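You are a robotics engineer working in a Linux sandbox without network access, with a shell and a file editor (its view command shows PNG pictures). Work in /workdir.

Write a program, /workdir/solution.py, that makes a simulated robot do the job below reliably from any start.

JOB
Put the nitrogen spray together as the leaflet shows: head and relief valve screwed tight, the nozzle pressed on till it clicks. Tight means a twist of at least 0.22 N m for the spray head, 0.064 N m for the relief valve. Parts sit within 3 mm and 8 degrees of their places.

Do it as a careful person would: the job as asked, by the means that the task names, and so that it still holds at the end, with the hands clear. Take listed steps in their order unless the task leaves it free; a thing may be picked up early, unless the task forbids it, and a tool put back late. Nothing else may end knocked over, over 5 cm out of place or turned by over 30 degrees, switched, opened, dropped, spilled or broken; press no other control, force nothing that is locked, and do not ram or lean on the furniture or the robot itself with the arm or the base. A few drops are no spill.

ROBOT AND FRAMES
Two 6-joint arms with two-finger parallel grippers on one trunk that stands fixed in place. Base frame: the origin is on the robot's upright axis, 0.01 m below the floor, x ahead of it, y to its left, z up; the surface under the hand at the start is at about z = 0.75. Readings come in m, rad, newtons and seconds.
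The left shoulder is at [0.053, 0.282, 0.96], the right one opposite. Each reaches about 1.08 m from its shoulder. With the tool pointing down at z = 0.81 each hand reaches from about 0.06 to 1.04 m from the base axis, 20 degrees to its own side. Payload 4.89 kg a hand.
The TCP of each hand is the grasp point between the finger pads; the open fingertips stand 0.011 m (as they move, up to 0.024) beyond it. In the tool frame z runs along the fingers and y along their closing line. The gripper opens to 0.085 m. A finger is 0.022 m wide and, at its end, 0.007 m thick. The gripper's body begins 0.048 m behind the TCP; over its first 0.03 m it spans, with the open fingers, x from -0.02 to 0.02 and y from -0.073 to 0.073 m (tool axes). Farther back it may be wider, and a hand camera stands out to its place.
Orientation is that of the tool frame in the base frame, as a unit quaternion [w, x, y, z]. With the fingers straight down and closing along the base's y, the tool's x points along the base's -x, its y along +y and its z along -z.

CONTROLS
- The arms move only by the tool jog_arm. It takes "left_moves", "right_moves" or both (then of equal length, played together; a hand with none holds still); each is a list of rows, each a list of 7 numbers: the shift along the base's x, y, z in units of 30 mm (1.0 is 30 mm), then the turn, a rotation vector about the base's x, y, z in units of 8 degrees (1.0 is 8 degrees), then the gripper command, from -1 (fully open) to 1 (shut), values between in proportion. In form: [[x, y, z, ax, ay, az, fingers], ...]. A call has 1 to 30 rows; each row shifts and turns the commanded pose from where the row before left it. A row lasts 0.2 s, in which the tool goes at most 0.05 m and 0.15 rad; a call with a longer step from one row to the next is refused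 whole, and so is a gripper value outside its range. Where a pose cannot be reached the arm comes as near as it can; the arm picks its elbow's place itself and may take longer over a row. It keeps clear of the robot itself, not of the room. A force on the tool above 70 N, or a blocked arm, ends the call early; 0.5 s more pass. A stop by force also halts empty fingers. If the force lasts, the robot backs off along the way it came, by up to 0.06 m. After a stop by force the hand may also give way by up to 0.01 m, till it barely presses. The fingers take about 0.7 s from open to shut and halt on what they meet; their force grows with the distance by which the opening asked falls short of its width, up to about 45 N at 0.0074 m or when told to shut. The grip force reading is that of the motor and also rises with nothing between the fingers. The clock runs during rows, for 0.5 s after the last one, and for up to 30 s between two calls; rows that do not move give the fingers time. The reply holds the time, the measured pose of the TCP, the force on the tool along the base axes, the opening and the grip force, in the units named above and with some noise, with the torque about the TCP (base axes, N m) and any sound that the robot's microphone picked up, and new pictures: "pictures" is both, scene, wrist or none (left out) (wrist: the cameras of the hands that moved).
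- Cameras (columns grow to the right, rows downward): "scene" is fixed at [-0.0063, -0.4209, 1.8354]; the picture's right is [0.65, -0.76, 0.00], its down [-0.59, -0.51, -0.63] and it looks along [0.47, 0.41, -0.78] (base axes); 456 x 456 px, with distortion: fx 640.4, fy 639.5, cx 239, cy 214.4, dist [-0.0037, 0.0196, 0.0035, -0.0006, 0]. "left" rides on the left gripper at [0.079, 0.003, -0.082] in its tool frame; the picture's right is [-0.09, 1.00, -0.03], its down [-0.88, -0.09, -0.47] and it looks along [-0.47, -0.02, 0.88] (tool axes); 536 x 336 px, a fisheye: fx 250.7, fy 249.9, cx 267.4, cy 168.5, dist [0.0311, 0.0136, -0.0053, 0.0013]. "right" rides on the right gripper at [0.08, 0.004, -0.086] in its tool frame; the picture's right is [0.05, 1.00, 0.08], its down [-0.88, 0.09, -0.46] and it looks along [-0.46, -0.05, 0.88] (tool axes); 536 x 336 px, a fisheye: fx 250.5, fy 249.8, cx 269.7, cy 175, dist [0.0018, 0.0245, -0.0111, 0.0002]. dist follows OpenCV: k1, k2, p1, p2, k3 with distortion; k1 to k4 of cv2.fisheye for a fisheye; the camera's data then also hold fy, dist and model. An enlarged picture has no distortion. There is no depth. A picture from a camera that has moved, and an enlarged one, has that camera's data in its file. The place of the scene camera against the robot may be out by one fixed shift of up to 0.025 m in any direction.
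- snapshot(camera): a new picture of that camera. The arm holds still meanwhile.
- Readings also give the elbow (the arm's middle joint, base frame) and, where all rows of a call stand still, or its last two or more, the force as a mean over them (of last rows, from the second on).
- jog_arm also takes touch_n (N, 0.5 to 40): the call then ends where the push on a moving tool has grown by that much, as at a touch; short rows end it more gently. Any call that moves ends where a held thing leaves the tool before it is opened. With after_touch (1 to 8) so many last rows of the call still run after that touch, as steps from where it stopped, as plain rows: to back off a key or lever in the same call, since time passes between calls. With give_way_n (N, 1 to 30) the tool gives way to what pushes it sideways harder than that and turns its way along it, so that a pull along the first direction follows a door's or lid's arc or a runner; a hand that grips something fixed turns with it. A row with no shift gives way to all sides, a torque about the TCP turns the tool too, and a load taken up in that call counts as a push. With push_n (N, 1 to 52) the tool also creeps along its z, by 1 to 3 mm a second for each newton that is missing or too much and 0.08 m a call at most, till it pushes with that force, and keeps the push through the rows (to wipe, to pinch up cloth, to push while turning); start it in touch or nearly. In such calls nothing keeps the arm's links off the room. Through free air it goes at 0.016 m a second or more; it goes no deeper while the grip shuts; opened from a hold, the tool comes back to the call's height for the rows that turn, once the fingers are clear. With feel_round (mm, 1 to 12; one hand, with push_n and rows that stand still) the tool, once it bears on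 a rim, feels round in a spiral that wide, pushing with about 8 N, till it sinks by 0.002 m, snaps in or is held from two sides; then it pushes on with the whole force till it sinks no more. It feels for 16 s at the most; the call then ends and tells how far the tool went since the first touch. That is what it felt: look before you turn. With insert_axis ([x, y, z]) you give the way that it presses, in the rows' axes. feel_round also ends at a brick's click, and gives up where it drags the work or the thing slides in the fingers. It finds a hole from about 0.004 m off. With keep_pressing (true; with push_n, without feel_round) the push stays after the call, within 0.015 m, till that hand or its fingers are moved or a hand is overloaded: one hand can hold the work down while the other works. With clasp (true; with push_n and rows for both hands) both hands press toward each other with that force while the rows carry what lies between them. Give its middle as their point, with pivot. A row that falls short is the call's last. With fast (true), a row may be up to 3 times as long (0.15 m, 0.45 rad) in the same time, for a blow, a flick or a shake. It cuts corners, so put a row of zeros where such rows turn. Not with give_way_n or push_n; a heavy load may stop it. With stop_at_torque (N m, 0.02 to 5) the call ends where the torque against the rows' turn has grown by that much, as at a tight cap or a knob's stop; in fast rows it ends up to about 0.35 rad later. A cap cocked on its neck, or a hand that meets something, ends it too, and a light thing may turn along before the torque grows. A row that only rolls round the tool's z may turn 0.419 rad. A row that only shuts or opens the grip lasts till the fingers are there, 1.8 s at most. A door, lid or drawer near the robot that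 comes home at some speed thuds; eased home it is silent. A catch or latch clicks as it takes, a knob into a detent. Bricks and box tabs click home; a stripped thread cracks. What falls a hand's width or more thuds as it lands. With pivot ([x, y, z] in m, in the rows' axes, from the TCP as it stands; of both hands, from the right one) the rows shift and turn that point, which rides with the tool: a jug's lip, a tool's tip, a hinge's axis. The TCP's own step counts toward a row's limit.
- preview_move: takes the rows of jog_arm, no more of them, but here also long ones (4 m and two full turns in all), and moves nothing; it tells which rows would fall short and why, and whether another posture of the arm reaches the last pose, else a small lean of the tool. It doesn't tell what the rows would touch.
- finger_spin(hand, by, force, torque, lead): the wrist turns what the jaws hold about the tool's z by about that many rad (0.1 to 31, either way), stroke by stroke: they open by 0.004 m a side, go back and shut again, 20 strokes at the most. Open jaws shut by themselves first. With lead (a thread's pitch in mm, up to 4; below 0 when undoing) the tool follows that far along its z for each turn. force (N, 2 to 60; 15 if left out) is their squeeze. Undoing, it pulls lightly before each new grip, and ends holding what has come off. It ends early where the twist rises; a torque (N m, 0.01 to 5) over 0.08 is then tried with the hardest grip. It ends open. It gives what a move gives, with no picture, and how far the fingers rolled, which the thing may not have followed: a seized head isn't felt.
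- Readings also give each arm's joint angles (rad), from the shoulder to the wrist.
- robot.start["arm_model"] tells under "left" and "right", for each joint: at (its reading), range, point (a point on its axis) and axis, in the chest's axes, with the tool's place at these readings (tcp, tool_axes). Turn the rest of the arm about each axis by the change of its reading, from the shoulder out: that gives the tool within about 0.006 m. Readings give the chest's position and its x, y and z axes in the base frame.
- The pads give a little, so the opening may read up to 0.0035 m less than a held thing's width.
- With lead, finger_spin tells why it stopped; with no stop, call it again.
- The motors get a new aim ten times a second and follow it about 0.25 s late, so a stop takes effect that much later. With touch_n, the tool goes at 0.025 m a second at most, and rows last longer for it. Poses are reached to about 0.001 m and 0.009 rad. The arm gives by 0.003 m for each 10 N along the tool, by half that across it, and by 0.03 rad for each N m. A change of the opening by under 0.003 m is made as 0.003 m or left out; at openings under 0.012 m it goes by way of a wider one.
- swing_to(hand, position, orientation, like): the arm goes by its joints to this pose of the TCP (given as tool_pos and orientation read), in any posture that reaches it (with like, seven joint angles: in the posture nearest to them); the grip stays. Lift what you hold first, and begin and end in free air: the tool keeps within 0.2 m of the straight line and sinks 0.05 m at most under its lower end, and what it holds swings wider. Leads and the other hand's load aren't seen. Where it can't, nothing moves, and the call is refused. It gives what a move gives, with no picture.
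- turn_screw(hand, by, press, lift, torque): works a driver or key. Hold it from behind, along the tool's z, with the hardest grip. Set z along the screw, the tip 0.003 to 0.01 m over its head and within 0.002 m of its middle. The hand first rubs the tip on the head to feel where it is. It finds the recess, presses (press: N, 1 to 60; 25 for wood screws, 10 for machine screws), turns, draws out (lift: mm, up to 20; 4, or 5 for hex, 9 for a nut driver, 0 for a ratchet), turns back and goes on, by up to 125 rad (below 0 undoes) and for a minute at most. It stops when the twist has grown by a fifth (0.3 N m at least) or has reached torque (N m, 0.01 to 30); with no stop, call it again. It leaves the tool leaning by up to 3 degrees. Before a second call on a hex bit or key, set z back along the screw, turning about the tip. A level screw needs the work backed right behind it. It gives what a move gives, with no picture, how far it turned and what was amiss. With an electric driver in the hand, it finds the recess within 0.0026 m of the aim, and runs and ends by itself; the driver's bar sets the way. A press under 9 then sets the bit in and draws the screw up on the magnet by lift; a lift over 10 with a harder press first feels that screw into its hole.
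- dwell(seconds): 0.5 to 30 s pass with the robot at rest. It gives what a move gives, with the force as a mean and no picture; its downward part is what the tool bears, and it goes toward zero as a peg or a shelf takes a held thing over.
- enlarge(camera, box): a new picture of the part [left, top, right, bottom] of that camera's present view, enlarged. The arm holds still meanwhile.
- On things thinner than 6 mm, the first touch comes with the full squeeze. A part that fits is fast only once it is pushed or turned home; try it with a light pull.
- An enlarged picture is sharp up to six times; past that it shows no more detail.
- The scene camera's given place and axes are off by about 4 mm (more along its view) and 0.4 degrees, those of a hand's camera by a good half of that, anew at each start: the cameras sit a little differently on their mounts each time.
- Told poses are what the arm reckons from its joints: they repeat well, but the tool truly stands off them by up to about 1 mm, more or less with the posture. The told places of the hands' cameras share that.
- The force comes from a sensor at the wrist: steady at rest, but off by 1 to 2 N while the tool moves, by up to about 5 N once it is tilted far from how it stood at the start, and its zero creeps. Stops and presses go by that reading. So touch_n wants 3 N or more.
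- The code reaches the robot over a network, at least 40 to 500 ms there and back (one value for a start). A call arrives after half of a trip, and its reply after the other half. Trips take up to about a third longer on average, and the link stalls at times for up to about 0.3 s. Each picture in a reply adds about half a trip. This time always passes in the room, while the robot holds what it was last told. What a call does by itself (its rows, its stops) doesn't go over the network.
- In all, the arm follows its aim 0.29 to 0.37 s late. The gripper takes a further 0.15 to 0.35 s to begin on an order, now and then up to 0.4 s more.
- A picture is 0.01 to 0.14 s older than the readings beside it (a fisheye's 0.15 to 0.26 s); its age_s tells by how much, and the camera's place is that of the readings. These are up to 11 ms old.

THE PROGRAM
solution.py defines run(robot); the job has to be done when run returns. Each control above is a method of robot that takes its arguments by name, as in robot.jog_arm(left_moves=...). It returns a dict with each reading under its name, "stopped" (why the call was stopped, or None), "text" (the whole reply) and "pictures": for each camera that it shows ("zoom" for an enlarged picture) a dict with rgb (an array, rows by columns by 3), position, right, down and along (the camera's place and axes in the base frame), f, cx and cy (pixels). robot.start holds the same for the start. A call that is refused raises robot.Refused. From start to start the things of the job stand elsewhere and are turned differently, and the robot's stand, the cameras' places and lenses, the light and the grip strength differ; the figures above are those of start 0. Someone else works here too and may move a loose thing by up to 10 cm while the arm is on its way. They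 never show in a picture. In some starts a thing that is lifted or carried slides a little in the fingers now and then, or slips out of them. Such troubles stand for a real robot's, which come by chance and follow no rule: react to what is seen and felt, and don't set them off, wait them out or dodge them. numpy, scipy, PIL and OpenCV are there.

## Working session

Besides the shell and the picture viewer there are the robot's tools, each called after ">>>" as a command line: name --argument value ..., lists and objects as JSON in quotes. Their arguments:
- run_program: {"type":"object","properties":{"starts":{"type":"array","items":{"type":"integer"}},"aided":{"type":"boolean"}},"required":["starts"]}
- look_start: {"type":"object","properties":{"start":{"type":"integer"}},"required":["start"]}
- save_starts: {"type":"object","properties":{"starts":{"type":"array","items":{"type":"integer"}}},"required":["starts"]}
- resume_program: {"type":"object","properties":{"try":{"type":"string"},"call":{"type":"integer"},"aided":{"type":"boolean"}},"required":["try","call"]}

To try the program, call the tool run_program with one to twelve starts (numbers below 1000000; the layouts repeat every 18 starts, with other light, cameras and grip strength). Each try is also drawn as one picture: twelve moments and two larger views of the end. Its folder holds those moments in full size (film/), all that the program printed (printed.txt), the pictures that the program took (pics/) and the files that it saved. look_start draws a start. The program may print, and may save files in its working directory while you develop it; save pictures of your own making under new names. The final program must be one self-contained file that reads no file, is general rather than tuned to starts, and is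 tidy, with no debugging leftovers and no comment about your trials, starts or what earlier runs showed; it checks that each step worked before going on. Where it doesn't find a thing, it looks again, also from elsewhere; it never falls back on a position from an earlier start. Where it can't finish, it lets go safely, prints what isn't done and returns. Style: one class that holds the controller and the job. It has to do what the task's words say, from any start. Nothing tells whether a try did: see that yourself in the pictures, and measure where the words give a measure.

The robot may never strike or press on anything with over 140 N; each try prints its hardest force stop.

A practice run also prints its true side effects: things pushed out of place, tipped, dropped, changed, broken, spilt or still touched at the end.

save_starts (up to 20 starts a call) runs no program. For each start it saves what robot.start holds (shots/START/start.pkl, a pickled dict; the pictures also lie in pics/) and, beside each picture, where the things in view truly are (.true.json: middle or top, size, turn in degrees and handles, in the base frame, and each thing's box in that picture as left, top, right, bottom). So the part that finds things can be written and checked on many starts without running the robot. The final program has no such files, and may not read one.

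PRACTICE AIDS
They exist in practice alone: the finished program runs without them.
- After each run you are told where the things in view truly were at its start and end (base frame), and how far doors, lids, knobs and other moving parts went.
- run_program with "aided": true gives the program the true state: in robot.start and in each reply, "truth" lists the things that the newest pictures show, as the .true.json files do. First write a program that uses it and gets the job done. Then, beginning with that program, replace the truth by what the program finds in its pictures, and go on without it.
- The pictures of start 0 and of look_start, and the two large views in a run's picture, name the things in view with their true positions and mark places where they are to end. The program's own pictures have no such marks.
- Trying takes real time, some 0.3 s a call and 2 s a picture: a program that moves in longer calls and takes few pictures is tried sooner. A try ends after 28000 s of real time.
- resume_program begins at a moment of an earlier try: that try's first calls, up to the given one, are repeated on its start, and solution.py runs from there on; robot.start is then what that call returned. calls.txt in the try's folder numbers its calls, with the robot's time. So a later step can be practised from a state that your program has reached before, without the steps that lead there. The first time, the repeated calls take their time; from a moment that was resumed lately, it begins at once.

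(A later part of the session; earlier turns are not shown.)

>>> run_program --starts '[72,73,74,75,76,77,78,79,80,81,82,83]' --aided true

```text
start 72: the program ran to its end; ended at 699 s after 275 calls; force stops 0; side effects: none; picture: runs/062_start72/film.png
truly, at the start (base frame, m): sealing ring middle [0.613, 0.172, 0.768], turned -94.0 degrees; dip tube middle [0.736, 0.024, 0.765], turned -65.0 degrees; spray head middle [0.711, -0.143, 0.785], turned 67.0 degrees; relief valve middle [0.562, -0.084, 0.766], turned -128.0 degrees; spray nozzle middle [0.539, -0.177, 0.762], turned -11.0 degrees; red lead middle [0.518, -0.483, 0.753]; blue lead middle [0.59, -0.515, 0.753]; red plug middle [0.535, -0.591, 0.756], turned 163.0 degrees; red plug middle [0.491, -0.588, 0.756], turned 154.0 degrees; spray canister middle [0.61, 0.028, 0.818], turned -95.0 degrees; blue plug middle [0.674, -0.594, 0.756], turned 82.0 degrees; blue plug middle [0.555, -0.633, 0.756], turned 8.0 degrees; nitrogen spray board middle [0.649, 0.025, 0.804], turned -95.0 degrees
truly, at the end (base frame, m): sealing ring middle [0.613, 0.172, 0.768], turned -94.0 degrees; dip tube middle [0.729, 0.044, 0.766], turned 84.0 degrees; spray head middle [0.711, -0.143, 0.785], turned 67.0 degrees; relief valve middle [0.706, 0.076, 0.766], turned -134.0 degrees; spray nozzle middle [0.752, -0.046, 0.761], turned 15.0 degrees; red plug middle [0.535, -0.591, 0.756], turned 163.0 degrees; red plug middle [0.491, -0.588, 0.756], turned 154.0 degrees; blue lead middle [0.59, -0.515, 0.753]; blue plug middle [0.555, -0.633, 0.756], turned 8.0 degrees; red lead middle [0.518, -0.483, 0.753]; yellow plug middle [0.554, 0.649, 0.756], turned 34.0 degrees; yellow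 lead middle [0.64, 0.584, 0.756]; blue plug middle [0.674, -0.594, 0.756], turned 82.0 degrees; black lead middle [0.679, 0.562, 0.753]; yellow plug middle [0.592, 0.701, 0.756], turned 30.0 degrees; black plug middle [0.652, 0.672, 0.756], turned 179.0 degrees
The ring is in place.
The tube is in place.
The head is in place.
The valve is in place.
The nozzle is in place.

start 73: the program ran to its end; ended at 656 s after 262 calls; force stops 0; side effects: none; picture: runs/062_start73/film.png
truly, at the start (base frame, m): sealing ring middle [0.61, 0.147, 0.751], turned -96.0 degrees; dip tube middle [0.711, 0.182, 0.75], turned -170.0 degrees; spray head middle [0.738, -0.026, 0.767], turned -54.0 degrees; relief valve middle [0.516, 0.036, 0.742], turned 8.0 degrees; spray nozzle middle [0.661, -0.179, 0.745], turned 153.0 degrees; spray canister middle [0.624, 0.007, 0.798], turned -87.0 degrees; nitrogen spray board middle [0.662, 0.009, 0.785], turned -87.0 degrees; black lead middle [0.644, 0.521, 0.736]
truly, at the end (base frame, m): sealing ring middle [0.61, 0.147, 0.751], turned -96.0 degrees; dip tube middle [0.704, 0.181, 0.75], turned -171.0 degrees; spray head middle [0.738, -0.026, 0.767], turned -54.0 degrees; relief valve middle [0.753, 0.043, 0.749], turned -87.0 degrees; spray nozzle middle [0.68, -0.111, 0.745], turned -24.0 degrees; yellow lead middle [0.563, 0.567, 0.736]; red plug middle [0.565, -0.629, 0.74], turned 164.0 degrees; yellow plug middle [0.468, 0.626, 0.74], turned 49.0 degrees; black plug middle [0.63, 0.618, 0.74], turned 145.0 degrees; red lead middle [0.466, -0.607, 0.736]; black lead middle [0.644, 0.521, 0.736]; red plug middle [0.56, -0.67, 0.74], turned 125.0 degrees; blue plug middle [0.664, -0.614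, 0.74], turned 44.0 degrees; black plug middle [0.649, 0.629, 0.74], turned 47.0 degrees; yellow plug middle [0.534, 0.689, 0.74], turned 16.0 degrees; blue lead middle [0.681, -0.508, 0.736]
The ring is in place.
The tube is in place.
The head is in place.
The valve is in place.
The nozzle is in place.

start 74: the program ran to its end; ended at 572 s after 249 calls; force stops 0; side effects: none; picture: runs/062_start74/film.png
truly, at the start (base frame, m): sealing ring middle [0.76, -0.053, 0.764], turned 87.0 degrees; dip tube middle [0.591, -0.068, 0.759], turned 57.0 degrees; spray head middle [0.632, 0.172, 0.78], turned 5.0 degrees; relief valve middle [0.783, 0.358, 0.755], turned -14.0 degrees; spray nozzle middle [0.844, 0.189, 0.751], turned -120.0 degrees; nitrogen spray leaflet middle [0.448, 0.04, 0.87], turned 87.0 degrees; spray canister middle [0.74, 0.083, 0.811], turned 92.0 degrees; nitrogen spray board middle [0.703, 0.082, 0.798], turned 92.0 degrees; blue lead middle [0.588, 0.58, 0.75]; blue plug middle [0.692, 0.644, 0.753], turned 142.0 degrees; red lead middle [0.767, 0.602, 0.75]
truly, at the end (base frame, m): sealing ring middle [0.76, -0.053, 0.764], turned 87.0 degrees; dip tube middle [0.591, -0.067, 0.759], turned 57.0 degrees; spray head middle [0.706, 0.209, 0.78], turned 7.0 degrees; relief valve middle [0.576, 0.039, 0.757], turned 74.0 degrees; spray nozzle middle [0.624, -0.162, 0.751], turned 36.0 degrees; blue lead middle [0.588, 0.58, 0.75]; blue plug middle [0.601, 0.684, 0.753], turned 132.0 degrees; blue plug middle [0.692, 0.644, 0.753], turned 142.0 degrees; black lead middle [0.704, -0.476, 0.75]; black plug middle [0.745, -0.58, 0.753], turned 8.0 degrees; red lead middle [0.767, 0.602, 0.75]; black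 plug middle [0.783, -0.541, 0.753], turned 7.0 degrees; red plug middle [0.74, 0.707, 0.753], turned -35.0 degrees; yellow lead middle [0.787, -0.467, 0.75]
The ring is in place.
The tube is in place.
The head is in place.
The valve is in place.
The nozzle is in place.

start 75: the program ran to its end; ended at 825 s after 338 calls; force stops 0; side effects: none; picture: runs/062_start75/film.png
truly, at the start (base frame, m): sealing ring middle [0.799, -0.15, 0.761], turned -81.0 degrees; dip tube middle [0.666, -0.052, 0.756], turned 89.0 degrees; spray head middle [0.724, 0.184, 0.778], turned -153.0 degrees; relief valve middle [0.816, 0.156, 0.759], turned 38.0 degrees; spray nozzle middle [0.812, 0.207, 0.755], turned -130.0 degrees; nitrogen spray leaflet middle [0.477, -0.071, 0.874], turned 94.0 degrees; spray canister middle [0.783, -0.005, 0.811], turned 94.0 degrees; nitrogen spray board middle [0.744, -0.007, 0.797], turned 94.0 degrees
truly, at the end (base frame, m): sealing ring middle [0.799, -0.15, 0.761], turned -81.0 degrees; dip tube middle [0.666, -0.052, 0.756], turned 89.0 degrees; spray head middle [0.724, 0.184, 0.778], turned -153.0 degrees; relief valve middle [0.682, 0.029, 0.759], turned -4.0 degrees; spray nozzle middle [0.568, -0.089, 0.751], turned 153.0 degrees; blue plug middle [0.7, 0.558, 0.749], turned 177.0 degrees; blue plug middle [0.752, 0.573, 0.749], turned -164.0 degrees; blue lead middle [0.724, 0.46, 0.745]; black plug middle [0.772, -0.571, 0.749], turned -8.0 degrees; red plug middle [0.767, 0.619, 0.749], turned -31.0 degrees
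Stopped: the nozzle was not found. Not done: ring, tube, head, valve, nozzle.

start 76: the program ran to its end; ended at 726 s after 314 calls; force stops 0; side effects: none; picture: runs/062_start76/film.png
truly, at the start (base frame, m): sealing ring middle [0.82, -0.159, 0.755], turned 95.0 degrees; dip tube middle [0.636, 0.037, 0.754], turned 18.0 degrees; spray head middle [0.666, 0.147, 0.771], turned 159.0 degrees; relief valve middle [0.866, 0.072, 0.746], turned 170.0 degrees; spray nozzle middle [0.78, -0.109, 0.749], turned 30.0 degrees; nitrogen spray leaflet middle [0.461, -0.088, 0.87], turned 103.0 degrees; spray canister middle [0.783, -0.028, 0.801], turned 101.0 degrees; nitrogen spray board middle [0.746, -0.036, 0.789], turned 101.0 degrees; blue lead middle [0.667, 0.446, 0.741]
truly, at the end (base frame, m): sealing ring middle [0.82, -0.159, 0.755], turned 95.0 degrees; dip tube middle [0.642, 0.039, 0.754], turned 17.0 degrees; spray head middle [0.666, 0.147, 0.771], turned 159.0 degrees; relief valve middle [0.667, -0.096, 0.753], turned -9.0 degrees; spray nozzle middle [0.554, -0.043, 0.742], turned 74.0 degrees; blue plug middle [0.605, 0.525, 0.744], turned -117.0 degrees; blue plug middle [0.64, 0.557, 0.744], turned -31.0 degrees; red plug middle [0.686, 0.587, 0.744], turned -33.0 degrees; blue lead middle [0.667, 0.446, 0.741]; red plug middle [0.729, 0.596, 0.744], turned -37.0 degrees; red lead middle [0.729, 0.488, 0.741]
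Stopped: the nozzle was not found. Not done: ring, tube, head, valve, nozzle.

start 77: the program ran to its end; ended at 791 s after 329 calls; force stops 0; side effects: none; picture: runs/062_start77/film.png
truly, at the start (base frame, m): sealing ring middle [0.787, -0.023, 0.76], turned -77.0 degrees; dip tube middle [0.654, 0.0, 0.755], turned -82.0 degrees; spray head middle [0.618, 0.205, 0.776], turned -23.0 degrees; relief valve middle [0.745, 0.205, 0.758], turned -111.0 degrees; spray nozzle middle [0.871, 0.106, 0.746], turned -3.0 degrees; nitrogen spray leaflet middle [0.453, 0.094, 0.872], turned 88.0 degrees; blue lead middle [0.624, 0.615, 0.745]; spray canister middle [0.763, 0.116, 0.808], turned 95.0 degrees; red lead middle [0.767, 0.636, 0.745]; blue plug middle [0.701, 0.695, 0.749], turned 164.0 degrees
truly, at the end (base frame, m): sealing ring middle [0.787, -0.023, 0.76], turned -77.0 degrees; dip tube middle [0.656, -0.001, 0.755], turned -82.0 degrees; spray head middle [0.618, 0.205, 0.776], turned -23.0 degrees; relief valve middle [0.595, 0.085, 0.75], turned 101.0 degrees; spray nozzle middle [0.539, 0.002, 0.746], turned 148.0 degrees; blue lead middle [0.624, 0.615, 0.745]; blue plug middle [0.599, 0.737, 0.749], turned -23.0 degrees; blue plug middle [0.701, 0.695, 0.749], turned 164.0 degrees; black plug middle [0.757, -0.508, 0.749], turned 3.0 degrees; black plug middle [0.784, -0.521, 0.749], turned -11.0 degrees; red lead middle [0.767, 0.636, 0.745]
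Stopped: the nozzle was not found. Not done: ring, tube, head, valve, nozzle.

start 78: the program ran to its end; ended at 689 s after 291 calls; force stops 0; side effects: none; picture: runs/062_start78/film.png
truly, at the start (base frame, m): sealing ring middle [0.649, 0.136, 0.763], turned 104.0 degrees; dip tube middle [0.828, 0.028, 0.758], turned -30.0 degrees; spray head middle [0.768, 0.101, 0.78], turned -56.0 degrees; relief valve middle [0.706, -0.052, 0.762], turned 159.0 degrees; spray nozzle middle [0.615, -0.172, 0.75], turned -141.0 degrees; spray canister middle [0.692, 0.003, 0.81], turned -77.0 degrees; yellow lead middle [0.472, 0.469, 0.749]; nitrogen spray board middle [0.728, 0.012, 0.797], turned -77.0 degrees
truly, at the end (base frame, m): sealing ring middle [0.649, 0.136, 0.763], turned 104.0 degrees; dip tube middle [0.828, 0.028, 0.758], turned -30.0 degrees; spray head middle [0.768, 0.101, 0.78], turned -56.0 degrees; relief valve middle [0.843, -0.287, 0.754], turned 109.0 degrees; spray nozzle middle [0.818, -0.143, 0.758], turned -64.0 degrees; yellow plug middle [0.491, 0.574, 0.753], turned 13.0 degrees; black plug middle [0.53, 0.606, 0.753], turned -146.0 degrees; black lead middle [0.624, 0.554, 0.749]; black plug middle [0.57, 0.644, 0.753], turned -129.0 degrees; yellow plug middle [0.435, 0.589, 0.753], turned 124.0 degrees; yellow lead middle [0.472, 0.469, 0.749]; red lead middle [0.764, -0.511, 0.749]; red plug middle [0.767, -0.619, 0.753], turned 130.0 degrees
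The ring is in place.
The tube is in place.
The head is in place.
The valve is in place.
The nozzle is in place.

start 79: the program ran to its end; ended at 678 s after 282 calls; force stops 0; side effects: none; picture: runs/062_start79/film.png
truly, at the start (base frame, m): sealing ring middle [0.784, -0.191, 0.751], turned -78.0 degrees; dip tube middle [0.687, -0.105, 0.751], turned -128.0 degrees; spray head middle [0.651, 0.12, 0.769], turned -106.0 degrees; relief valve middle [0.86, -0.029, 0.742], turned 106.0 degrees; spray nozzle middle [0.768, 0.08, 0.745], turned -84.0 degrees; blue lead middle [0.679, 0.502, 0.736]; red lead middle [0.777, 0.474, 0.736]; nitrogen spray leaflet middle [0.475, 0.025, 0.866], turned 91.0 degrees
truly, at the end (base frame, m): sealing ring middle [0.784, -0.191, 0.751], turned -78.0 degrees; dip tube middle [0.684, -0.11, 0.751], turned -129.0 degrees; spray head middle [0.663, 0.023, 0.769], turned -104.0 degrees; relief valve middle [0.907, 0.005, 0.742], turned -159.0 degrees; spray nozzle middle [0.557, -0.018, 0.737], turned -178.0 degrees; blue plug middle [0.639, 0.599, 0.74], turned -173.0 degrees; blue lead middle [0.679, 0.502, 0.736]; blue plug middle [0.713, 0.616, 0.74], turned -166.0 degrees; red plug middle [0.748, 0.578, 0.74], turned -35.0 degrees; black plug middle [0.717, -0.687, 0.74], turned -41.0 degrees
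Stopped: the nozzle was not found. Not done: ring, tube, head, valve, nozzle.

start 80: the program ran to its end; ended at 707 s after 331 calls; force stops 1, the hardest at 70 N; side effects: none; picture: runs/062_start80/film.png
truly, at the start (base frame, m): sealing ring middle [0.774, 0.039, 0.761], turned -77.0 degrees; dip tube middle [0.64, 0.372, 0.76], turned 115.0 degrees; spray head middle [0.635, 0.303, 0.778], turned 172.0 degrees; relief valve middle [0.731, 0.303, 0.759], turned -123.0 degrees; spray nozzle middle [0.718, 0.248, 0.755], turned 172.0 degrees; nitrogen spray leaflet middle [0.473, 0.092, 0.874], turned 96.0 degrees; blue lead middle [0.592, 0.653, 0.745]; spray canister middle [0.74, 0.179, 0.811], turned 99.0 degrees; nitrogen spray board middle [0.701, 0.172, 0.797], turned 99.0 degrees; blue plug middle [0.638, 0.749, 0.749], turned -42.0 degrees; blue plug middle [0.588, 0.763, 0.749], turned -172.0 degrees; red lead middle [0.737, 0.728, 0.745]
truly, at the end (base frame, m): sealing ring middle [0.774, 0.039, 0.761], turned -76.0 degrees; dip tube middle [0.637, 0.378, 0.76], turned 114.0 degrees; spray head middle [0.696, 0.324, 0.778], turned 122.0 degrees; relief valve middle [0.618, 0.218, 0.759], turned 107.0 degrees; spray nozzle middle [0.628, 0.157, 0.755], turned 88.0 degrees; blue lead middle [0.592, 0.653, 0.745]; blue plug middle [0.588, 0.763, 0.749], turned -172.0 degrees; blue plug middle [0.638, 0.749, 0.749], turned -42.0 degrees
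The ring is in place.
The tube is in place.
The head is in place.
The valve is in place.
The nozzle is in place.

start 81: the program ran to its end; ended at 895 s after 347 calls; force stops 0; side effects: none; picture: runs/062_start81/film.png
truly, at the start (base frame, m): sealing ring middle [0.658, 0.146, 0.758], turned -50.0 degrees; dip tube middle [0.858, -0.066, 0.753], turned -109.0 degrees; spray head middle [0.77, 0.05, 0.775], turned -16.0 degrees; relief valve middle [0.578, 0.061, 0.749], turned 93.0 degrees; spray nozzle middle [0.693, -0.162, 0.752], turned 81.0 degrees; spray canister middle [0.697, 0.014, 0.806], turned -78.0 degrees; black lead middle [0.619, 0.526, 0.743]; yellow lead middle [0.516, 0.492, 0.744]
truly, at the end (base frame, m): sealing ring middle [0.658, 0.146, 0.758], turned -50.0 degrees; dip tube middle [0.858, -0.066, 0.753], turned -109.0 degrees; spray head middle [0.77, 0.05, 0.775], turned -16.0 degrees; relief valve middle [0.803, -0.096, 0.757], turned -117.0 degrees; spray nozzle middle [0.909, 0.043, 0.745], turned -13.0 degrees; yellow plug middle [0.526, 0.569, 0.747], turned -175.0 degrees; yellow plug middle [0.516, 0.616, 0.747], turned -15.0 degrees; black plug middle [0.575, 0.622, 0.747], turned 170.0 degrees; yellow lead middle [0.516, 0.492, 0.744]; black lead middle [0.619, 0.526, 0.743]; black plug middle [0.618, 0.632, 0.747], turned 171.0 degrees; red plug middle [0.762, -0.609, 0.747], turned 127.0 degrees; red lead middle [0.761, -0.502, 0.743]
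Stopped: the nozzle was not found. Not done: ring, tube, head, valve, nozzle.

start 82: the program ran to its end; ended at 641 s after 244 calls; force stops 0; side effects: none; picture: runs/062_start82/film.png
truly, at the start (base frame, m): sealing ring middle [0.81, -0.178, 0.766], turned 97.0 degrees; dip tube middle [0.646, -0.121, 0.762], turned 49.0 degrees; spray head middle [0.667, -0.044, 0.783], turned -161.0 degrees; relief valve middle [0.824, 0.177, 0.764], turned -22.0 degrees; spray nozzle middle [0.876, 0.019, 0.752], turned 176.0 degrees; nitrogen spray leaflet middle [0.485, -0.063, 0.874], turned 94.0 degrees
truly, at the end (base frame, m): sealing ring middle [0.809, -0.178, 0.766], turned 98.0 degrees; dip tube middle [0.645, -0.122, 0.762], turned 49.0 degrees; spray head middle [0.686, -0.099, 0.783], turned -156.0 degrees; relief valve middle [0.633, 0.076, 0.764], turned -85.0 degrees; spray nozzle middle [0.737, 0.081, 0.76], turned 121.0 degrees; blue plug middle [0.663, 0.551, 0.754], turned -158.0 degrees; blue plug middle [0.678, 0.597, 0.754], turned -150.0 degrees; blue lead middle [0.732, 0.497, 0.754]; red plug middle [0.749, 0.584, 0.755], turned -43.0 degrees; black plug middle [0.739, -0.656, 0.755], turned -6.0 degrees; black lead middle [0.762, -0.541, 0.751]; red plug middle [0.793, 0.588, 0.755], turned -46.0 degrees; red lead middle [0.781, 0.481, 0.751]
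The ring is in place.
The tube is in place.
The head is in place.
The valve is in place.
The nozzle is in place.

start 83: the program ran to its end; ended at 672 s after 270 calls; force stops 0; side effects: none; picture: runs/062_start83/film.png
truly, at the start (base frame, m): sealing ring middle [0.733, -0.243, 0.751], turned -102.0 degrees; dip tube middle [0.553, -0.11, 0.743], turned 155.0 degrees; spray head middle [0.638, 0.048, 0.769], turned 45.0 degrees; relief valve middle [0.839, 0.032, 0.742], turned 66.0 degrees; spray nozzle middle [0.716, 0.024, 0.745], turned 55.0 degrees; nitrogen spray leaflet middle [0.429, -0.069, 0.864], turned 88.0 degrees; spray canister middle [0.739, -0.097, 0.801], turned 83.0 degrees; nitrogen spray board middle [0.699, -0.092, 0.788], turned 83.0 degrees; blue lead middle [0.752, 0.466, 0.736]; red lead middle [0.849, 0.41, 0.736]
truly, at the end (base frame, m): sealing ring middle [0.733, -0.244, 0.751], turned -102.0 degrees; dip tube middle [0.553, -0.11, 0.743], turned 155.0 degrees; spray head middle [0.637, 0.043, 0.769], turned 54.0 degrees; relief valve middle [0.58, -0.018, 0.742], turned 101.0 degrees; spray nozzle middle [0.651, -0.066, 0.745], turned -31.0 degrees; black lead middle [0.56, -0.646, 0.736]; black plug middle [0.67, -0.645, 0.739], turned 62.0 degrees; black plug middle [0.628, -0.737, 0.739], turned -3.0 degrees; blue lead middle [0.752, 0.466, 0.736]; blue plug middle [0.78, 0.569, 0.739], turned 160.0 degrees; yellow lead middle [0.759, -0.646, 0.736]
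The ring is in place.
The tube is in place.
The head is in place.
The valve is in place.
The nozzle is in place.
```

```bash
cd /workdir; for s in 75 76 77 79 81 80; do echo "== $s"; grep 'PLANT\|PUSH\|WAYS\|FREE\|dislodged\|STOP\|fetch grip 0.000\|overview\|shove to' runs/062_start$s/log.txt | cut -c1-170; done
```

```text
== 75
  18   32s overview 6 01_overview
  97  246s   shove to  [ 0.602  -0.0209  0.7716] yaw -85.8 F [0.5, 0.5, -0.2] T [-0.06, 0.01, 0.02] w 0.0 39.4
  99  249s   PUSH 4 True
 105  261s PLANT valve True gap [6.6]
 105  261s   WAYS 6
 123  312s   WAYS 28
 123  312s FREE valve
 146  372s   shove to  [ 0.6027 -0.1017  0.7705] yaw -85.5 F [2.6, -0.3, 2.5] T [-0.05, 0.11, 0.02] w 0.0 36.5
 148  374s   PUSH 4 True
 154  385s PLANT nozzle True gap [4.9]
 154  385s   WAYS 722
 160  406s   fetch grip 0.000 z=[-0.49 -0.13 -0.86] [ 0.5991 -0.0986  0.7708] yaw 15.0 F [2.9, -1.3, 4.4] T [0.17, 0.28, -0.09] w 0.0 38.6
 162  411s   dislodged [ 0.5801 -0.1118  0.7496]
 183  462s overview 6 16_overview
 203  508s overview 6 18_overview
 237  591s overview 6 22_overview
 269  664s overview 6 26_overview
 295  722s overview 6 29_overview
 329  804s overview 6 33_overview
== 76
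  18   31s overview 6 01_overview
 100  249s   shove to  [ 0.6041 -0.1355  0.7643] yaw -76.6 F [0.8, 0.0, -0.1] T [0.01, 0.13, 0.02] w 0.0 30.0
 102  251s   PUSH 4 True
 109  264s PLANT valve True gap [5.2]
 109  264s   WAYS 0
 117  286s   fetch grip 0.000 z=[-0.  0. -1.] [ 0.5917 -0.1416  0.7628] yaw 15.2 F [1.5, 0.1, 1.5] T [-0.01, 0.01, -0.01] w 0.0207 36.7
 122  296s   dislodged [ 0.6696 -0.0853  0.7544]
 129  314s   WAYS 36
 129  314s FREE valve
 151  370s   shove to stopped in row 13 (right hand): the force on the tool changed by as mu [ 0.5851 -0.0595  0.7657] yaw -76.5 F [0.0, -0.1, 0.5] T [0.02, 0.01, 0.02] w
 153  372s   PUSH 4 True
 159  381s PLANT nozzle True gap [3.9]
 173  413s overview 6 14_overview
 199  465s overview 6 17_overview
 219  508s overview 6 19_overview
 251  576s overview 6 23_overview
 271  620s overview 6 25_overview
 305  706s overview 6 29_overview
== 77
  18   32s overview 6 01_overview
  94  238s   shove to  [0.5783 0.1101 0.769 ] yaw -92.3 F [0.5, 0.4, 0.4] T [-0.04, -0.05, -0.01] w 0.0 30.0
  96  240s   PUSH 4 True
 103  255s PLANT valve True gap [5.3]
 103  255s   WAYS 0
 112  277s   fetch grip 0.000 z=[-0.17 -0.01 -0.99] [0.5668 0.1097 0.7684] yaw -0.1 F [1.0, -1.1, 0.8] T [0.05, -0.05, -0.04] w 0.0183 37.8
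 117  287s   dislodged [0.5895 0.0784 0.7501]
 124  306s   WAYS 20
 124  306s FREE valve
 153  381s   shove to  [ 0.5684 -0.0191  0.7701] yaw -92.4 F [2.1, -0.7, 2.5] T [0.03, 0.1, -0.04] w 0.0 30.1
 155  383s   PUSH 4 True
 161  393s PLANT nozzle True gap [5.7]
 161  393s   WAYS 702
 167  414s   fetch grip 0.000 z=[-0.48  0.13 -0.87] [ 0.5672 -0.0233  0.7699] yaw 164.9 F [0.6, 1.8, 2.5] T [-0.06, -0.06, 0.03] w 0.0 28.7
 169  417s   dislodged [ 0.546  -0.0281  0.7481]
 190  469s overview 6 15_overview
 210  511s overview 6 17_overview
 231  556s overview 6 19_overview
 264  630s overview 6 23_overview
 284  675s overview 6 25_overview
 320  769s overview 6 29_overview
== 79
  18   32s overview 6 01_overview
  73  173s PLANT valve False gap [248.3]
  73  173s   WAYS 8
  91  219s   WAYS 4
  91  219s FREE valve
 113  280s   shove to  [ 0.6001 -0.0582  0.7687] yaw -88.6 F [1.6, -1.1, 1.1] T [0.05, 0.03, -0.02] w 0.0 23.8
 115  283s   PUSH 4 True
 121  295s PLANT nozzle True gap [11.0]
 121  295s   WAYS 10
 126  309s STOP stopped in row 1 (right hand): the held thing left the tool; the commanded pose is now the measured one
 126  309s   fetch grip 0.000 z=[-0.29  0.18 -0.94] [ 0.6007 -0.0667  0.7595] yaw 150.2 F [0.2, -1.1, 0.1] T [0.15, 0.01, -0.03] w 0.0 31.6
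 128  313s   dislodged [ 0.5835 -0.0677  0.7397]
 148  355s overview 6 13_overview
 168  400s overview 6 15_overview
 188  449s overview 6 17_overview
 222  536s overview 6 21_overview
 242  583s overview 6 23_overview
 275  658s overview 6 27_overview
== 81
  18   32s overview 6 01_overview
 105  278s   shove to  [0.8852 0.0038 0.7669] yaw 106.6 F [-0.9, -0.1, 0.1] T [0.01, -0.13, 0.01] w 0.0 36.9
 107  280s   PUSH 4 True
 113  291s PLANT valve True gap [5.8]
 113  291s   WAYS 0
 118  302s   fetch grip 0.000 z=[ 0.16  0.04 -0.99] [0.8961 0.0073 0.7662] yaw -164.6 F [-0.8, 0.4, 1.5] T [-0.01, -0.11, 0.0] w 0.0243 48.1
 123  314s   dislodged [ 0.8114 -0.1015  0.7576]
 130  335s   WAYS 21
 130  335s FREE valve
 154  395s   shove to  [0.8769 0.0493 0.7685] yaw 106.9 F [-2.1, 0.2, 3.3] T [-0.03, -0.15, 0.01] w 0.0 37.3
 156  398s   PUSH 4 True
 162  410s PLANT nozzle True gap [5.4]
 162  410s   WAYS 431
 168  430s   fetch grip 0.000 z=[ 0.51 -0.01 -0.86] [0.8764 0.0532 0.7694] yaw -0.2 F [-2.6, -2.3, 4.8] T [0.02, -0.13, 0.03] w 0.0 37.9
 170  433s   dislodged [0.896  0.0635 0.7473]
 189  473s overview 6 16_overview
 217  544s overview 6 19_overview
 245  621s overview 6 22_overview
 279  714s overview 6 26_overview
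 311  789s overview 6 30_overview
 331  842s overview 6 32_overview
== 80
  18   33s overview 6 01_overview
  94  205s   shove to  [0.588  0.2125 0.7778] yaw -83.6 F [1.0, 0.1, 0.1] T [-0.02, 0.05, 0.02] w 0.0 38.4
  96  207s   PUSH 4 True
 102  216s PLANT valve True gap [9.7]
 102  216s   WAYS 0
 107  230s   fetch grip 0.000 z=[-0.63 -0.16 -0.76] [0.5786 0.2131 0.7677] yaw -164.9 F [-0.5, -0.4, 0.3] T [-0.01, -0.1, 0.07] w 0.0256 47.9
 112  239s   dislodged [0.5602 0.2669 0.7582]
 118  250s   WAYS 0
 130  275s   fetch grip 0.000 z=[ 0.   -0.01 -1.  ] [0.5724 0.2644 0.7746] yaw 30.3 F [0.5, 0.4, 0.5] T [-0.03, 0.08, -0.01] w 0.0221 48.0
 135  284s   dislodged [0.6024 0.244  0.7579]
 142  303s   WAYS 25
 142  303s FREE valve
 162  346s   PUSH 0 False
 168  358s PLANT nozzle True gap [9.8]
 168  358s   WAYS 0
 176  380s   fetch grip 0.000 z=[-0. -0. -1.] [0.5808 0.2075 0.7792] yaw 0.5 F [-0.8, -2.0, 11.2] T [-0.15, 0.23, 0.02] w 0.0 38.0
 178  384s   dislodged [0.5677 0.2185 0.749 ]
 185  403s   WAYS 0
 192  423s STOP stopped in row 1 (right hand): the force on the tool passed its limit at 70 N (the readings are from after the
 192  423s   fetch grip 0.000 z=[-0.18 -0.   -0.98] [0.5763 0.2134 0.7791] yaw -0.2 F [-0.7, 0.8, 1.8] T [-0.13, -0.08, 0.04] w 0.0 38.6
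 194  426s   dislodged [0.5719 0.2233 0.7493]
 201  445s   WAYS 0
 207  459s   shove to  [0.5886 0.178  0.7746] yaw -74.9 F [-0.7, 0.2, 0.6] T [-0.04, -0.11, 0.06] w 0.0 38.9
 209  461s   dislodged [0.5833 0.1754 0.7493]
 215  473s   WAYS 0
 220  484s   fetch grip 0.000 z=[-0.34 -0.   -0.94] [0.5823 0.1546 0.7694] yaw 179.7 F [-2.3, -0.4, 1.3] T [-0.09, 0.03, 0.05] w 0.0225 47.9
 225  492s   dislodged [0.635  0.1645 0.7638]
 254  559s   shove to  [0.5876 0.2209 0.7775] yaw -83.6 F [0.1, 0.2, 0.2] T [-0.02, 0.0, 0.03] w 0.0 38.7
 256  561s   PUSH 4 True
 262  571s PLANT valve True gap [8.1]
 262  571s   WAYS 16
 268  585s   fetch grip 0.000 z=[-0.33 -0.09 -0.94] [0.5764 0.2204 0.7718] yaw -165.4 F [-0.2, -0.1, 0.9] T [0.01, -0.08, 0.05] w 0.0176 47.9
 273  594s   dislodged [0.6271 0.2204 0.7617]
 279  604s   WAYS 18
 279  604s FREE valve
 304  650s   shove to  [0.5874 0.1673 0.7776] yaw -83.3 F [2.0, -0.2, 2.4] T [-0.03, -0.05, 0.03] w 0.0 38.6
 306  652s   PUSH 4 True
 313  666s PLANT nozzle True gap [6.6]
 313  666s   WAYS 0
 318  678s   fetch grip 0.000 z=[-0.34  0.01 -0.94] [0.582  0.1669 0.7697] yaw -179.8 F [-0.4, 0.0, 1.8] T [-0.05, -0.13, 0.05] w 0.0128 47.7
 323  686s   dislodged [0.6057 0.1462 0.7565]
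 330  700s   WAYS 20
 330  700s FREE nozzle
```

```bash
cd /workdir; for s in 75 76 77 79 81; do echo "== $s"; grep -v 'no route' runs/062_start$s/log.txt | grep -A9 'PLANT nozzle' | cut -c1-200 | head -12; grep -B3 'PLANT nozzle' runs/062_start$s/log.txt | cut -c1-200|head -4; done; ls runs/062_start75; cat dev/tile.py
```

```text
== 75
 154  385s PLANT nozzle True gap [4.9]
 154  385s   WAYS 722
 154  385s DISLODGE nozzle
 156  394s   fetch grip 0.060 z=[ 0.    0.01 -1.  ] [0.5495 0.5493 1.1191] yaw 179.8 F [0.0, -0.6, -0.3] T [0.09, -0.02, -0.01] w 0.0601 0.1
 160  406s   fetch grip 0.000 z=[-0.49 -0.13 -0.86] [ 0.5991 -0.0986  0.7708] yaw 15.0 F [2.9, -1.3, 4.4] T [0.17, 0.28, -0.09] w 0.0 38.6
 161  409s   fetch grip 0.060 z=[-0.49 -0.13 -0.86] [ 0.5991 -0.0986  0.7707] yaw 15.1 F [1.5, -1.9, -0.5] T [0.22, 0.22, -0.13] w 0.0605 0.0
 162  411s   dislodged [ 0.5801 -0.1118  0.7496]
 169  430s 15_inspect_nozzle False m 0.50 alt 0.00 at [ 0.571 -0.117  0.751] ax [ 0.45  0.89 -0.09] err [16.9 -7.3 12.7] tilt 95
 183  462s overview 6 16_overview
 189  474s 17_inspect_nozzle False m 0.42 alt 0.00 at [ 0.571 -0.118  0.751] ax [ 0.45  0.89 -0.07] err [22.9 -11.2 9.7] tilt 95
 146  372s   shove to  [ 0.6027 -0.1017  0.7705] yaw -85.5 F [2.6, -0.3, 2.5] T [-0.05, 0.11, 0.02] w 0.0 36.5
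 148  374s   PUSH 4 True
 154  385s 14_inspect_nozzle True m 0.60 alt 0.00 at [ 0.58  -0.112  0.75 ] ax [ 0.34  0.94 -0.02] err [18.4 -6.7 16.7] tilt 90
 154  385s PLANT nozzle True gap [4.9]
== 76
 159  381s PLANT nozzle True gap [3.9]
 173  413s overview 6 14_overview
 179  424s 15_inspect_nozzle False m 0.35 alt 0.00 at [ 0.554 -0.058  0.744] ax [ 0.97 -0.26 -0.01] err [19.2 -30.1 12.0] tilt 90
 185  434s 16_inspect_nozzle False m 0.35 alt 0.00 at [ 0.554 -0.058  0.743] ax [ 0.96 -0.27  0.03] err [19.1 -28.4 14.0] tilt 90
 199  465s overview 6 17_overview
 205  477s 18_inspect_nozzle False m 0.38 alt 0.00 at [ 0.555 -0.058  0.743] ax [ 0.97 -0.26  0.01] err [21.6 -22.1 15.8] tilt 90
 219  508s overview 6 19_overview
 226  523s 20_inspect_nozzle False m 0.36 alt 0.36 at [0.634 0.565 0.745] ax [ 0.58 -0.81 -0.06] err [90.0 587.0 14.8] tilt 90
 232  535s 21_inspect_nozzle False m 0.44 alt 0.00 at [0.638 0.559 0.745] ax [ 0.54 -0.84  0.02] err [90.1 579.5 15.6] tilt 90
 238  547s 22_inspect_nozzle False m 0.39 alt 0.00 at [0.605 0.528 0.744] ax [ 0.27 -0.96  0.01] err [57.8 550.0 16.7] tilt 90
 151  370s   shove to stopped in row 13 (right hand): the force on the tool changed by as mu [ 0.5851 -0.0595  0.7657] yaw -76.5 F [0.0, -0.1, 0.5] T [0.02, 0.01, 0.02] w 0.0 30.0
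 153  372s   PUSH 4 True
 159  381s 13_inspect_nozzle False m 0.35 alt 0.00 at [ 0.555 -0.058  0.744] ax [ 0.97 -0.26  0.04] err [21.7 -19.9 16.6] tilt 90
 159  381s PLANT nozzle True gap [3.9]
== 77
 161  393s PLANT nozzle True gap [5.7]
 161  393s   WAYS 702
 161  393s DISLODGE nozzle
 163  402s   fetch grip 0.030 z=[ 0.01 -0.   -1.  ] [0.5505 0.549  1.1196] yaw 179.8 F [-0.4, 0.1, -1.0] T [-0.04, -0.07, -0.02] w 0.03 0.0
 167  414s   fetch grip 0.000 z=[-0.48  0.13 -0.87] [ 0.5672 -0.0233  0.7699] yaw 164.9 F [0.6, 1.8, 2.5] T [-0.06, -0.06, 0.03] w 0.0 28.7
 168  416s   fetch grip 0.030 z=[-0.48  0.13 -0.87] [ 0.5665 -0.0242  0.7687] yaw 164.9 F [-0.5, 0.9, -0.4] T [-0.1, -0.1, 0.03] w 0.03 0.0
 169  417s   dislodged [ 0.546  -0.0281  0.7481]
 176  437s 14_inspect_nozzle False m 0.57 alt 0.00 at [ 0.538 -0.025  0.749] ax [ 0.54  0.84 -0.01] err [12.7 -8.1 17.1] tilt 90
 190  469s overview 6 15_overview
 196  480s 16_inspect_nozzle False m 0.56 alt 0.00 at [ 0.539 -0.025  0.748] ax [ 0.53  0.85 -0.02] err [14.4 -8.7 16.2] tilt 90
 153  381s   shove to  [ 0.5684 -0.0191  0.7701] yaw -92.4 F [2.1, -0.7, 2.5] T [0.03, 0.1, -0.04] w 0.0 30.1
 155  383s   PUSH 4 True
 161  393s 13_inspect_nozzle True m 0.63 alt 0.00 at [ 0.546 -0.028  0.749] ax [ 0.42  0.91 -0.02] err [-0.1 -0.3 5.7] tilt 90
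 161  393s PLANT nozzle True gap [5.7]
== 79
 121  295s PLANT nozzle True gap [11.0]
 121  295s   WAYS 10
 121  295s DISLODGE nozzle
 122  299s   fetch grip 0.030 z=[-0.31 -0.53 -0.79] [ 0.6819 -0.0673  0.8684] yaw 60.0 F [0.8, -0.7, -2.7] T [-0.11, 0.23, -0.12] w 0.03 0.3
 126  309s STOP stopped in row 1 (right hand): the held thing left the tool; the commanded pose is now the measured one
 126  309s   fetch grip 0.000 z=[-0.29  0.18 -0.94] [ 0.6007 -0.0667  0.7595] yaw 150.2 F [0.2, -1.1, 0.1] T [0.15, 0.01, -0.03] w 0.0 31.6
 127  311s   fetch grip 0.030 z=[-0.29  0.18 -0.94] [ 0.6007 -0.0667  0.7594] yaw 150.2 F [0.1, -1.0, 0.2] T [0.13, -0.01, -0.03] w 0.03 0.0
 128  313s   dislodged [ 0.5835 -0.0677  0.7397]
 134  322s 12_inspect_nozzle False m 0.58 alt 0.00 at [ 0.573 -0.041  0.74 ] ax [-0.03  1.    0.01] err [25.4 0.8 14.7] tilt 90
 148  355s overview 6 13_overview
 113  280s   shove to  [ 0.6001 -0.0582  0.7687] yaw -88.6 F [1.6, -1.1, 1.1] T [0.05, 0.03, -0.02] w 0.0 23.8
 115  283s   PUSH 4 True
 121  295s 11_inspect_nozzle True m 0.60 alt 0.00 at [ 0.584 -0.068  0.74 ] ax [0.42 0.91 0.02] err [0.8 0.3 2.9] tilt 90
 121  295s PLANT nozzle True gap [11.0]
== 81
 162  410s PLANT nozzle True gap [5.4]
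 162  410s   WAYS 431
 162  410s DISLODGE nozzle
 163  414s   fetch grip 0.030 z=[ 0.31  0.53 -0.79] [0.8716 0.023  0.8854] yaw -50.1 F [0.7, -0.4, 1.1] T [-0.01, 0.1, 0.1] w 0.0301 0.1
 168  430s   fetch grip 0.000 z=[ 0.51 -0.01 -0.86] [0.8764 0.0532 0.7694] yaw -0.2 F [-2.6, -2.3, 4.8] T [0.02, -0.13, 0.03] w 0.0 37.9
 169  432s   fetch grip 0.030 z=[ 0.51 -0.01 -0.86] [0.8762 0.0532 0.7695] yaw -0.3 F [-0.9, 0.2, 0.2] T [-0.02, -0.05, 0.03] w 0.0301 0.1
 170  433s   dislodged [0.896  0.0635 0.7473]
 176  445s 15_inspect_nozzle False m 0.54 alt 0.00 at [0.9   0.068 0.747] ax [-0.21 -0.98  0.01] err [-0.7 0.5 8.3] tilt 90
 189  473s overview 6 16_overview
 196  491s 17_inspect_nozzle False m 0.58 alt 0.00 at [0.9   0.069 0.747] ax [-0.22 -0.97 -0.02] err [-10.6 2.3 15.9] tilt 90
 154  395s   shove to  [0.8769 0.0493 0.7685] yaw 106.9 F [-2.1, 0.2, 3.3] T [-0.03, -0.15, 0.01] w 0.0 37.3
 156  398s   PUSH 4 True
 162  410s 14_inspect_nozzle True m 0.60 alt 0.00 at [0.896 0.064 0.747] ax [-0.15 -0.99 -0.02] err [0.4 -0.1 5.0] tilt 90
 162  410s PLANT nozzle True gap [5.4]
01_overview.jpg
01_overview.pkl
02_inspect_head.jpg
02_inspect_head.pkl
03_inspect_nozzle.jpg
03_inspect_nozzle.pkl
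04_inspect_valve.jpg
04_inspect_valve.pkl
05_inspect_tube.jpg
05_inspect_tube.pkl
06_inspect_ring.jpg
06_inspect_ring.pkl
07_inspect_valve.jpg
07_inspect_valve.pkl
08_shove_valve.jpg
08_shove_valve.pkl
09_inspect_valve.jpg
09_inspect_valve.pkl
10_pick_valve.jpg
10_pick_valve.pkl
11_inspect_valve.jpg
11_inspect_valve.pkl
12_inspect_nozzle.jpg
12_inspect_nozzle.pkl
13_shove_nozzle.jpg
13_shove_nozzle.pkl
14_inspect_nozzle.jpg
14_inspect_nozzle.pkl
15_inspect_nozzle.jpg
15_inspect_nozzle.pkl
16_overview.jpg
16_overview.pkl
17_inspect_nozzle.jpg
17_inspect_nozzle.pkl
18_overview.jpg
18_overview.pkl
19_inspect_nozzle.jpg
19_inspect_nozzle.pkl
20_inspect_nozzle.jpg
20_inspect_nozzle.pkl
21_inspect_nozzle.jpg
21_inspect_nozzle.pkl
22_overview.jpg
22_overview.pkl
23_inspect_nozzle.jpg
23_inspect_nozzle.pkl
24_inspect_nozzle.jpg
24_inspect_nozzle.pkl
25_inspect_nozzle.jpg
25_inspect_nozzle.pkl
26_overview.jpg
26_overview.pkl
27_inspect_nozzle.jpg
27_inspect_nozzle.pkl
28_inspect_nozzle.jpg
28_inspect_nozzle.pkl
29_overview.jpg
29_overview.pkl
30_inspect_nozzle.jpg
30_inspect_nozzle.pkl
31_inspect_nozzle.jpg
31_inspect_nozzle.pkl
32_inspect_nozzle.jpg
32_inspect_nozzle.pkl
33_overview.jpg
33_overview.pkl
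34_inspect_nozzle.jpg
34_inspect_nozzle.pkl
calls.txt
film
film.png
log.txt
pics
printed.txt
solution.py
import sys
from PIL import Image, ImageDraw
import os
out=sys.argv[1]; n=int(sys.argv[2]); fs=sys.argv[3:]
ims=[Image.open(f).convert('RGB') for f in fs]
sc=float(os.environ.get('SC',1))
ims=[i.resize((int(i.width*sc),int(i.height*sc)),Image.LANCZOS) for i in ims]
w=max(i.width for i in ims);h=max(i.height for i in ims)
M=Image.new('RGB',(w*n,h*((len(ims)+n-1)//n)))
for k,i in enumerate(ims):
    M.paste(i,(k%n*w,k//n*h)); ImageDraw.Draw(M).text((k%n*w+3,k//n*h+2),fs[k].replace('runs/','').replace('pics/','').replace('.png',''),fill=(255,255,0))
M.save(out)
```

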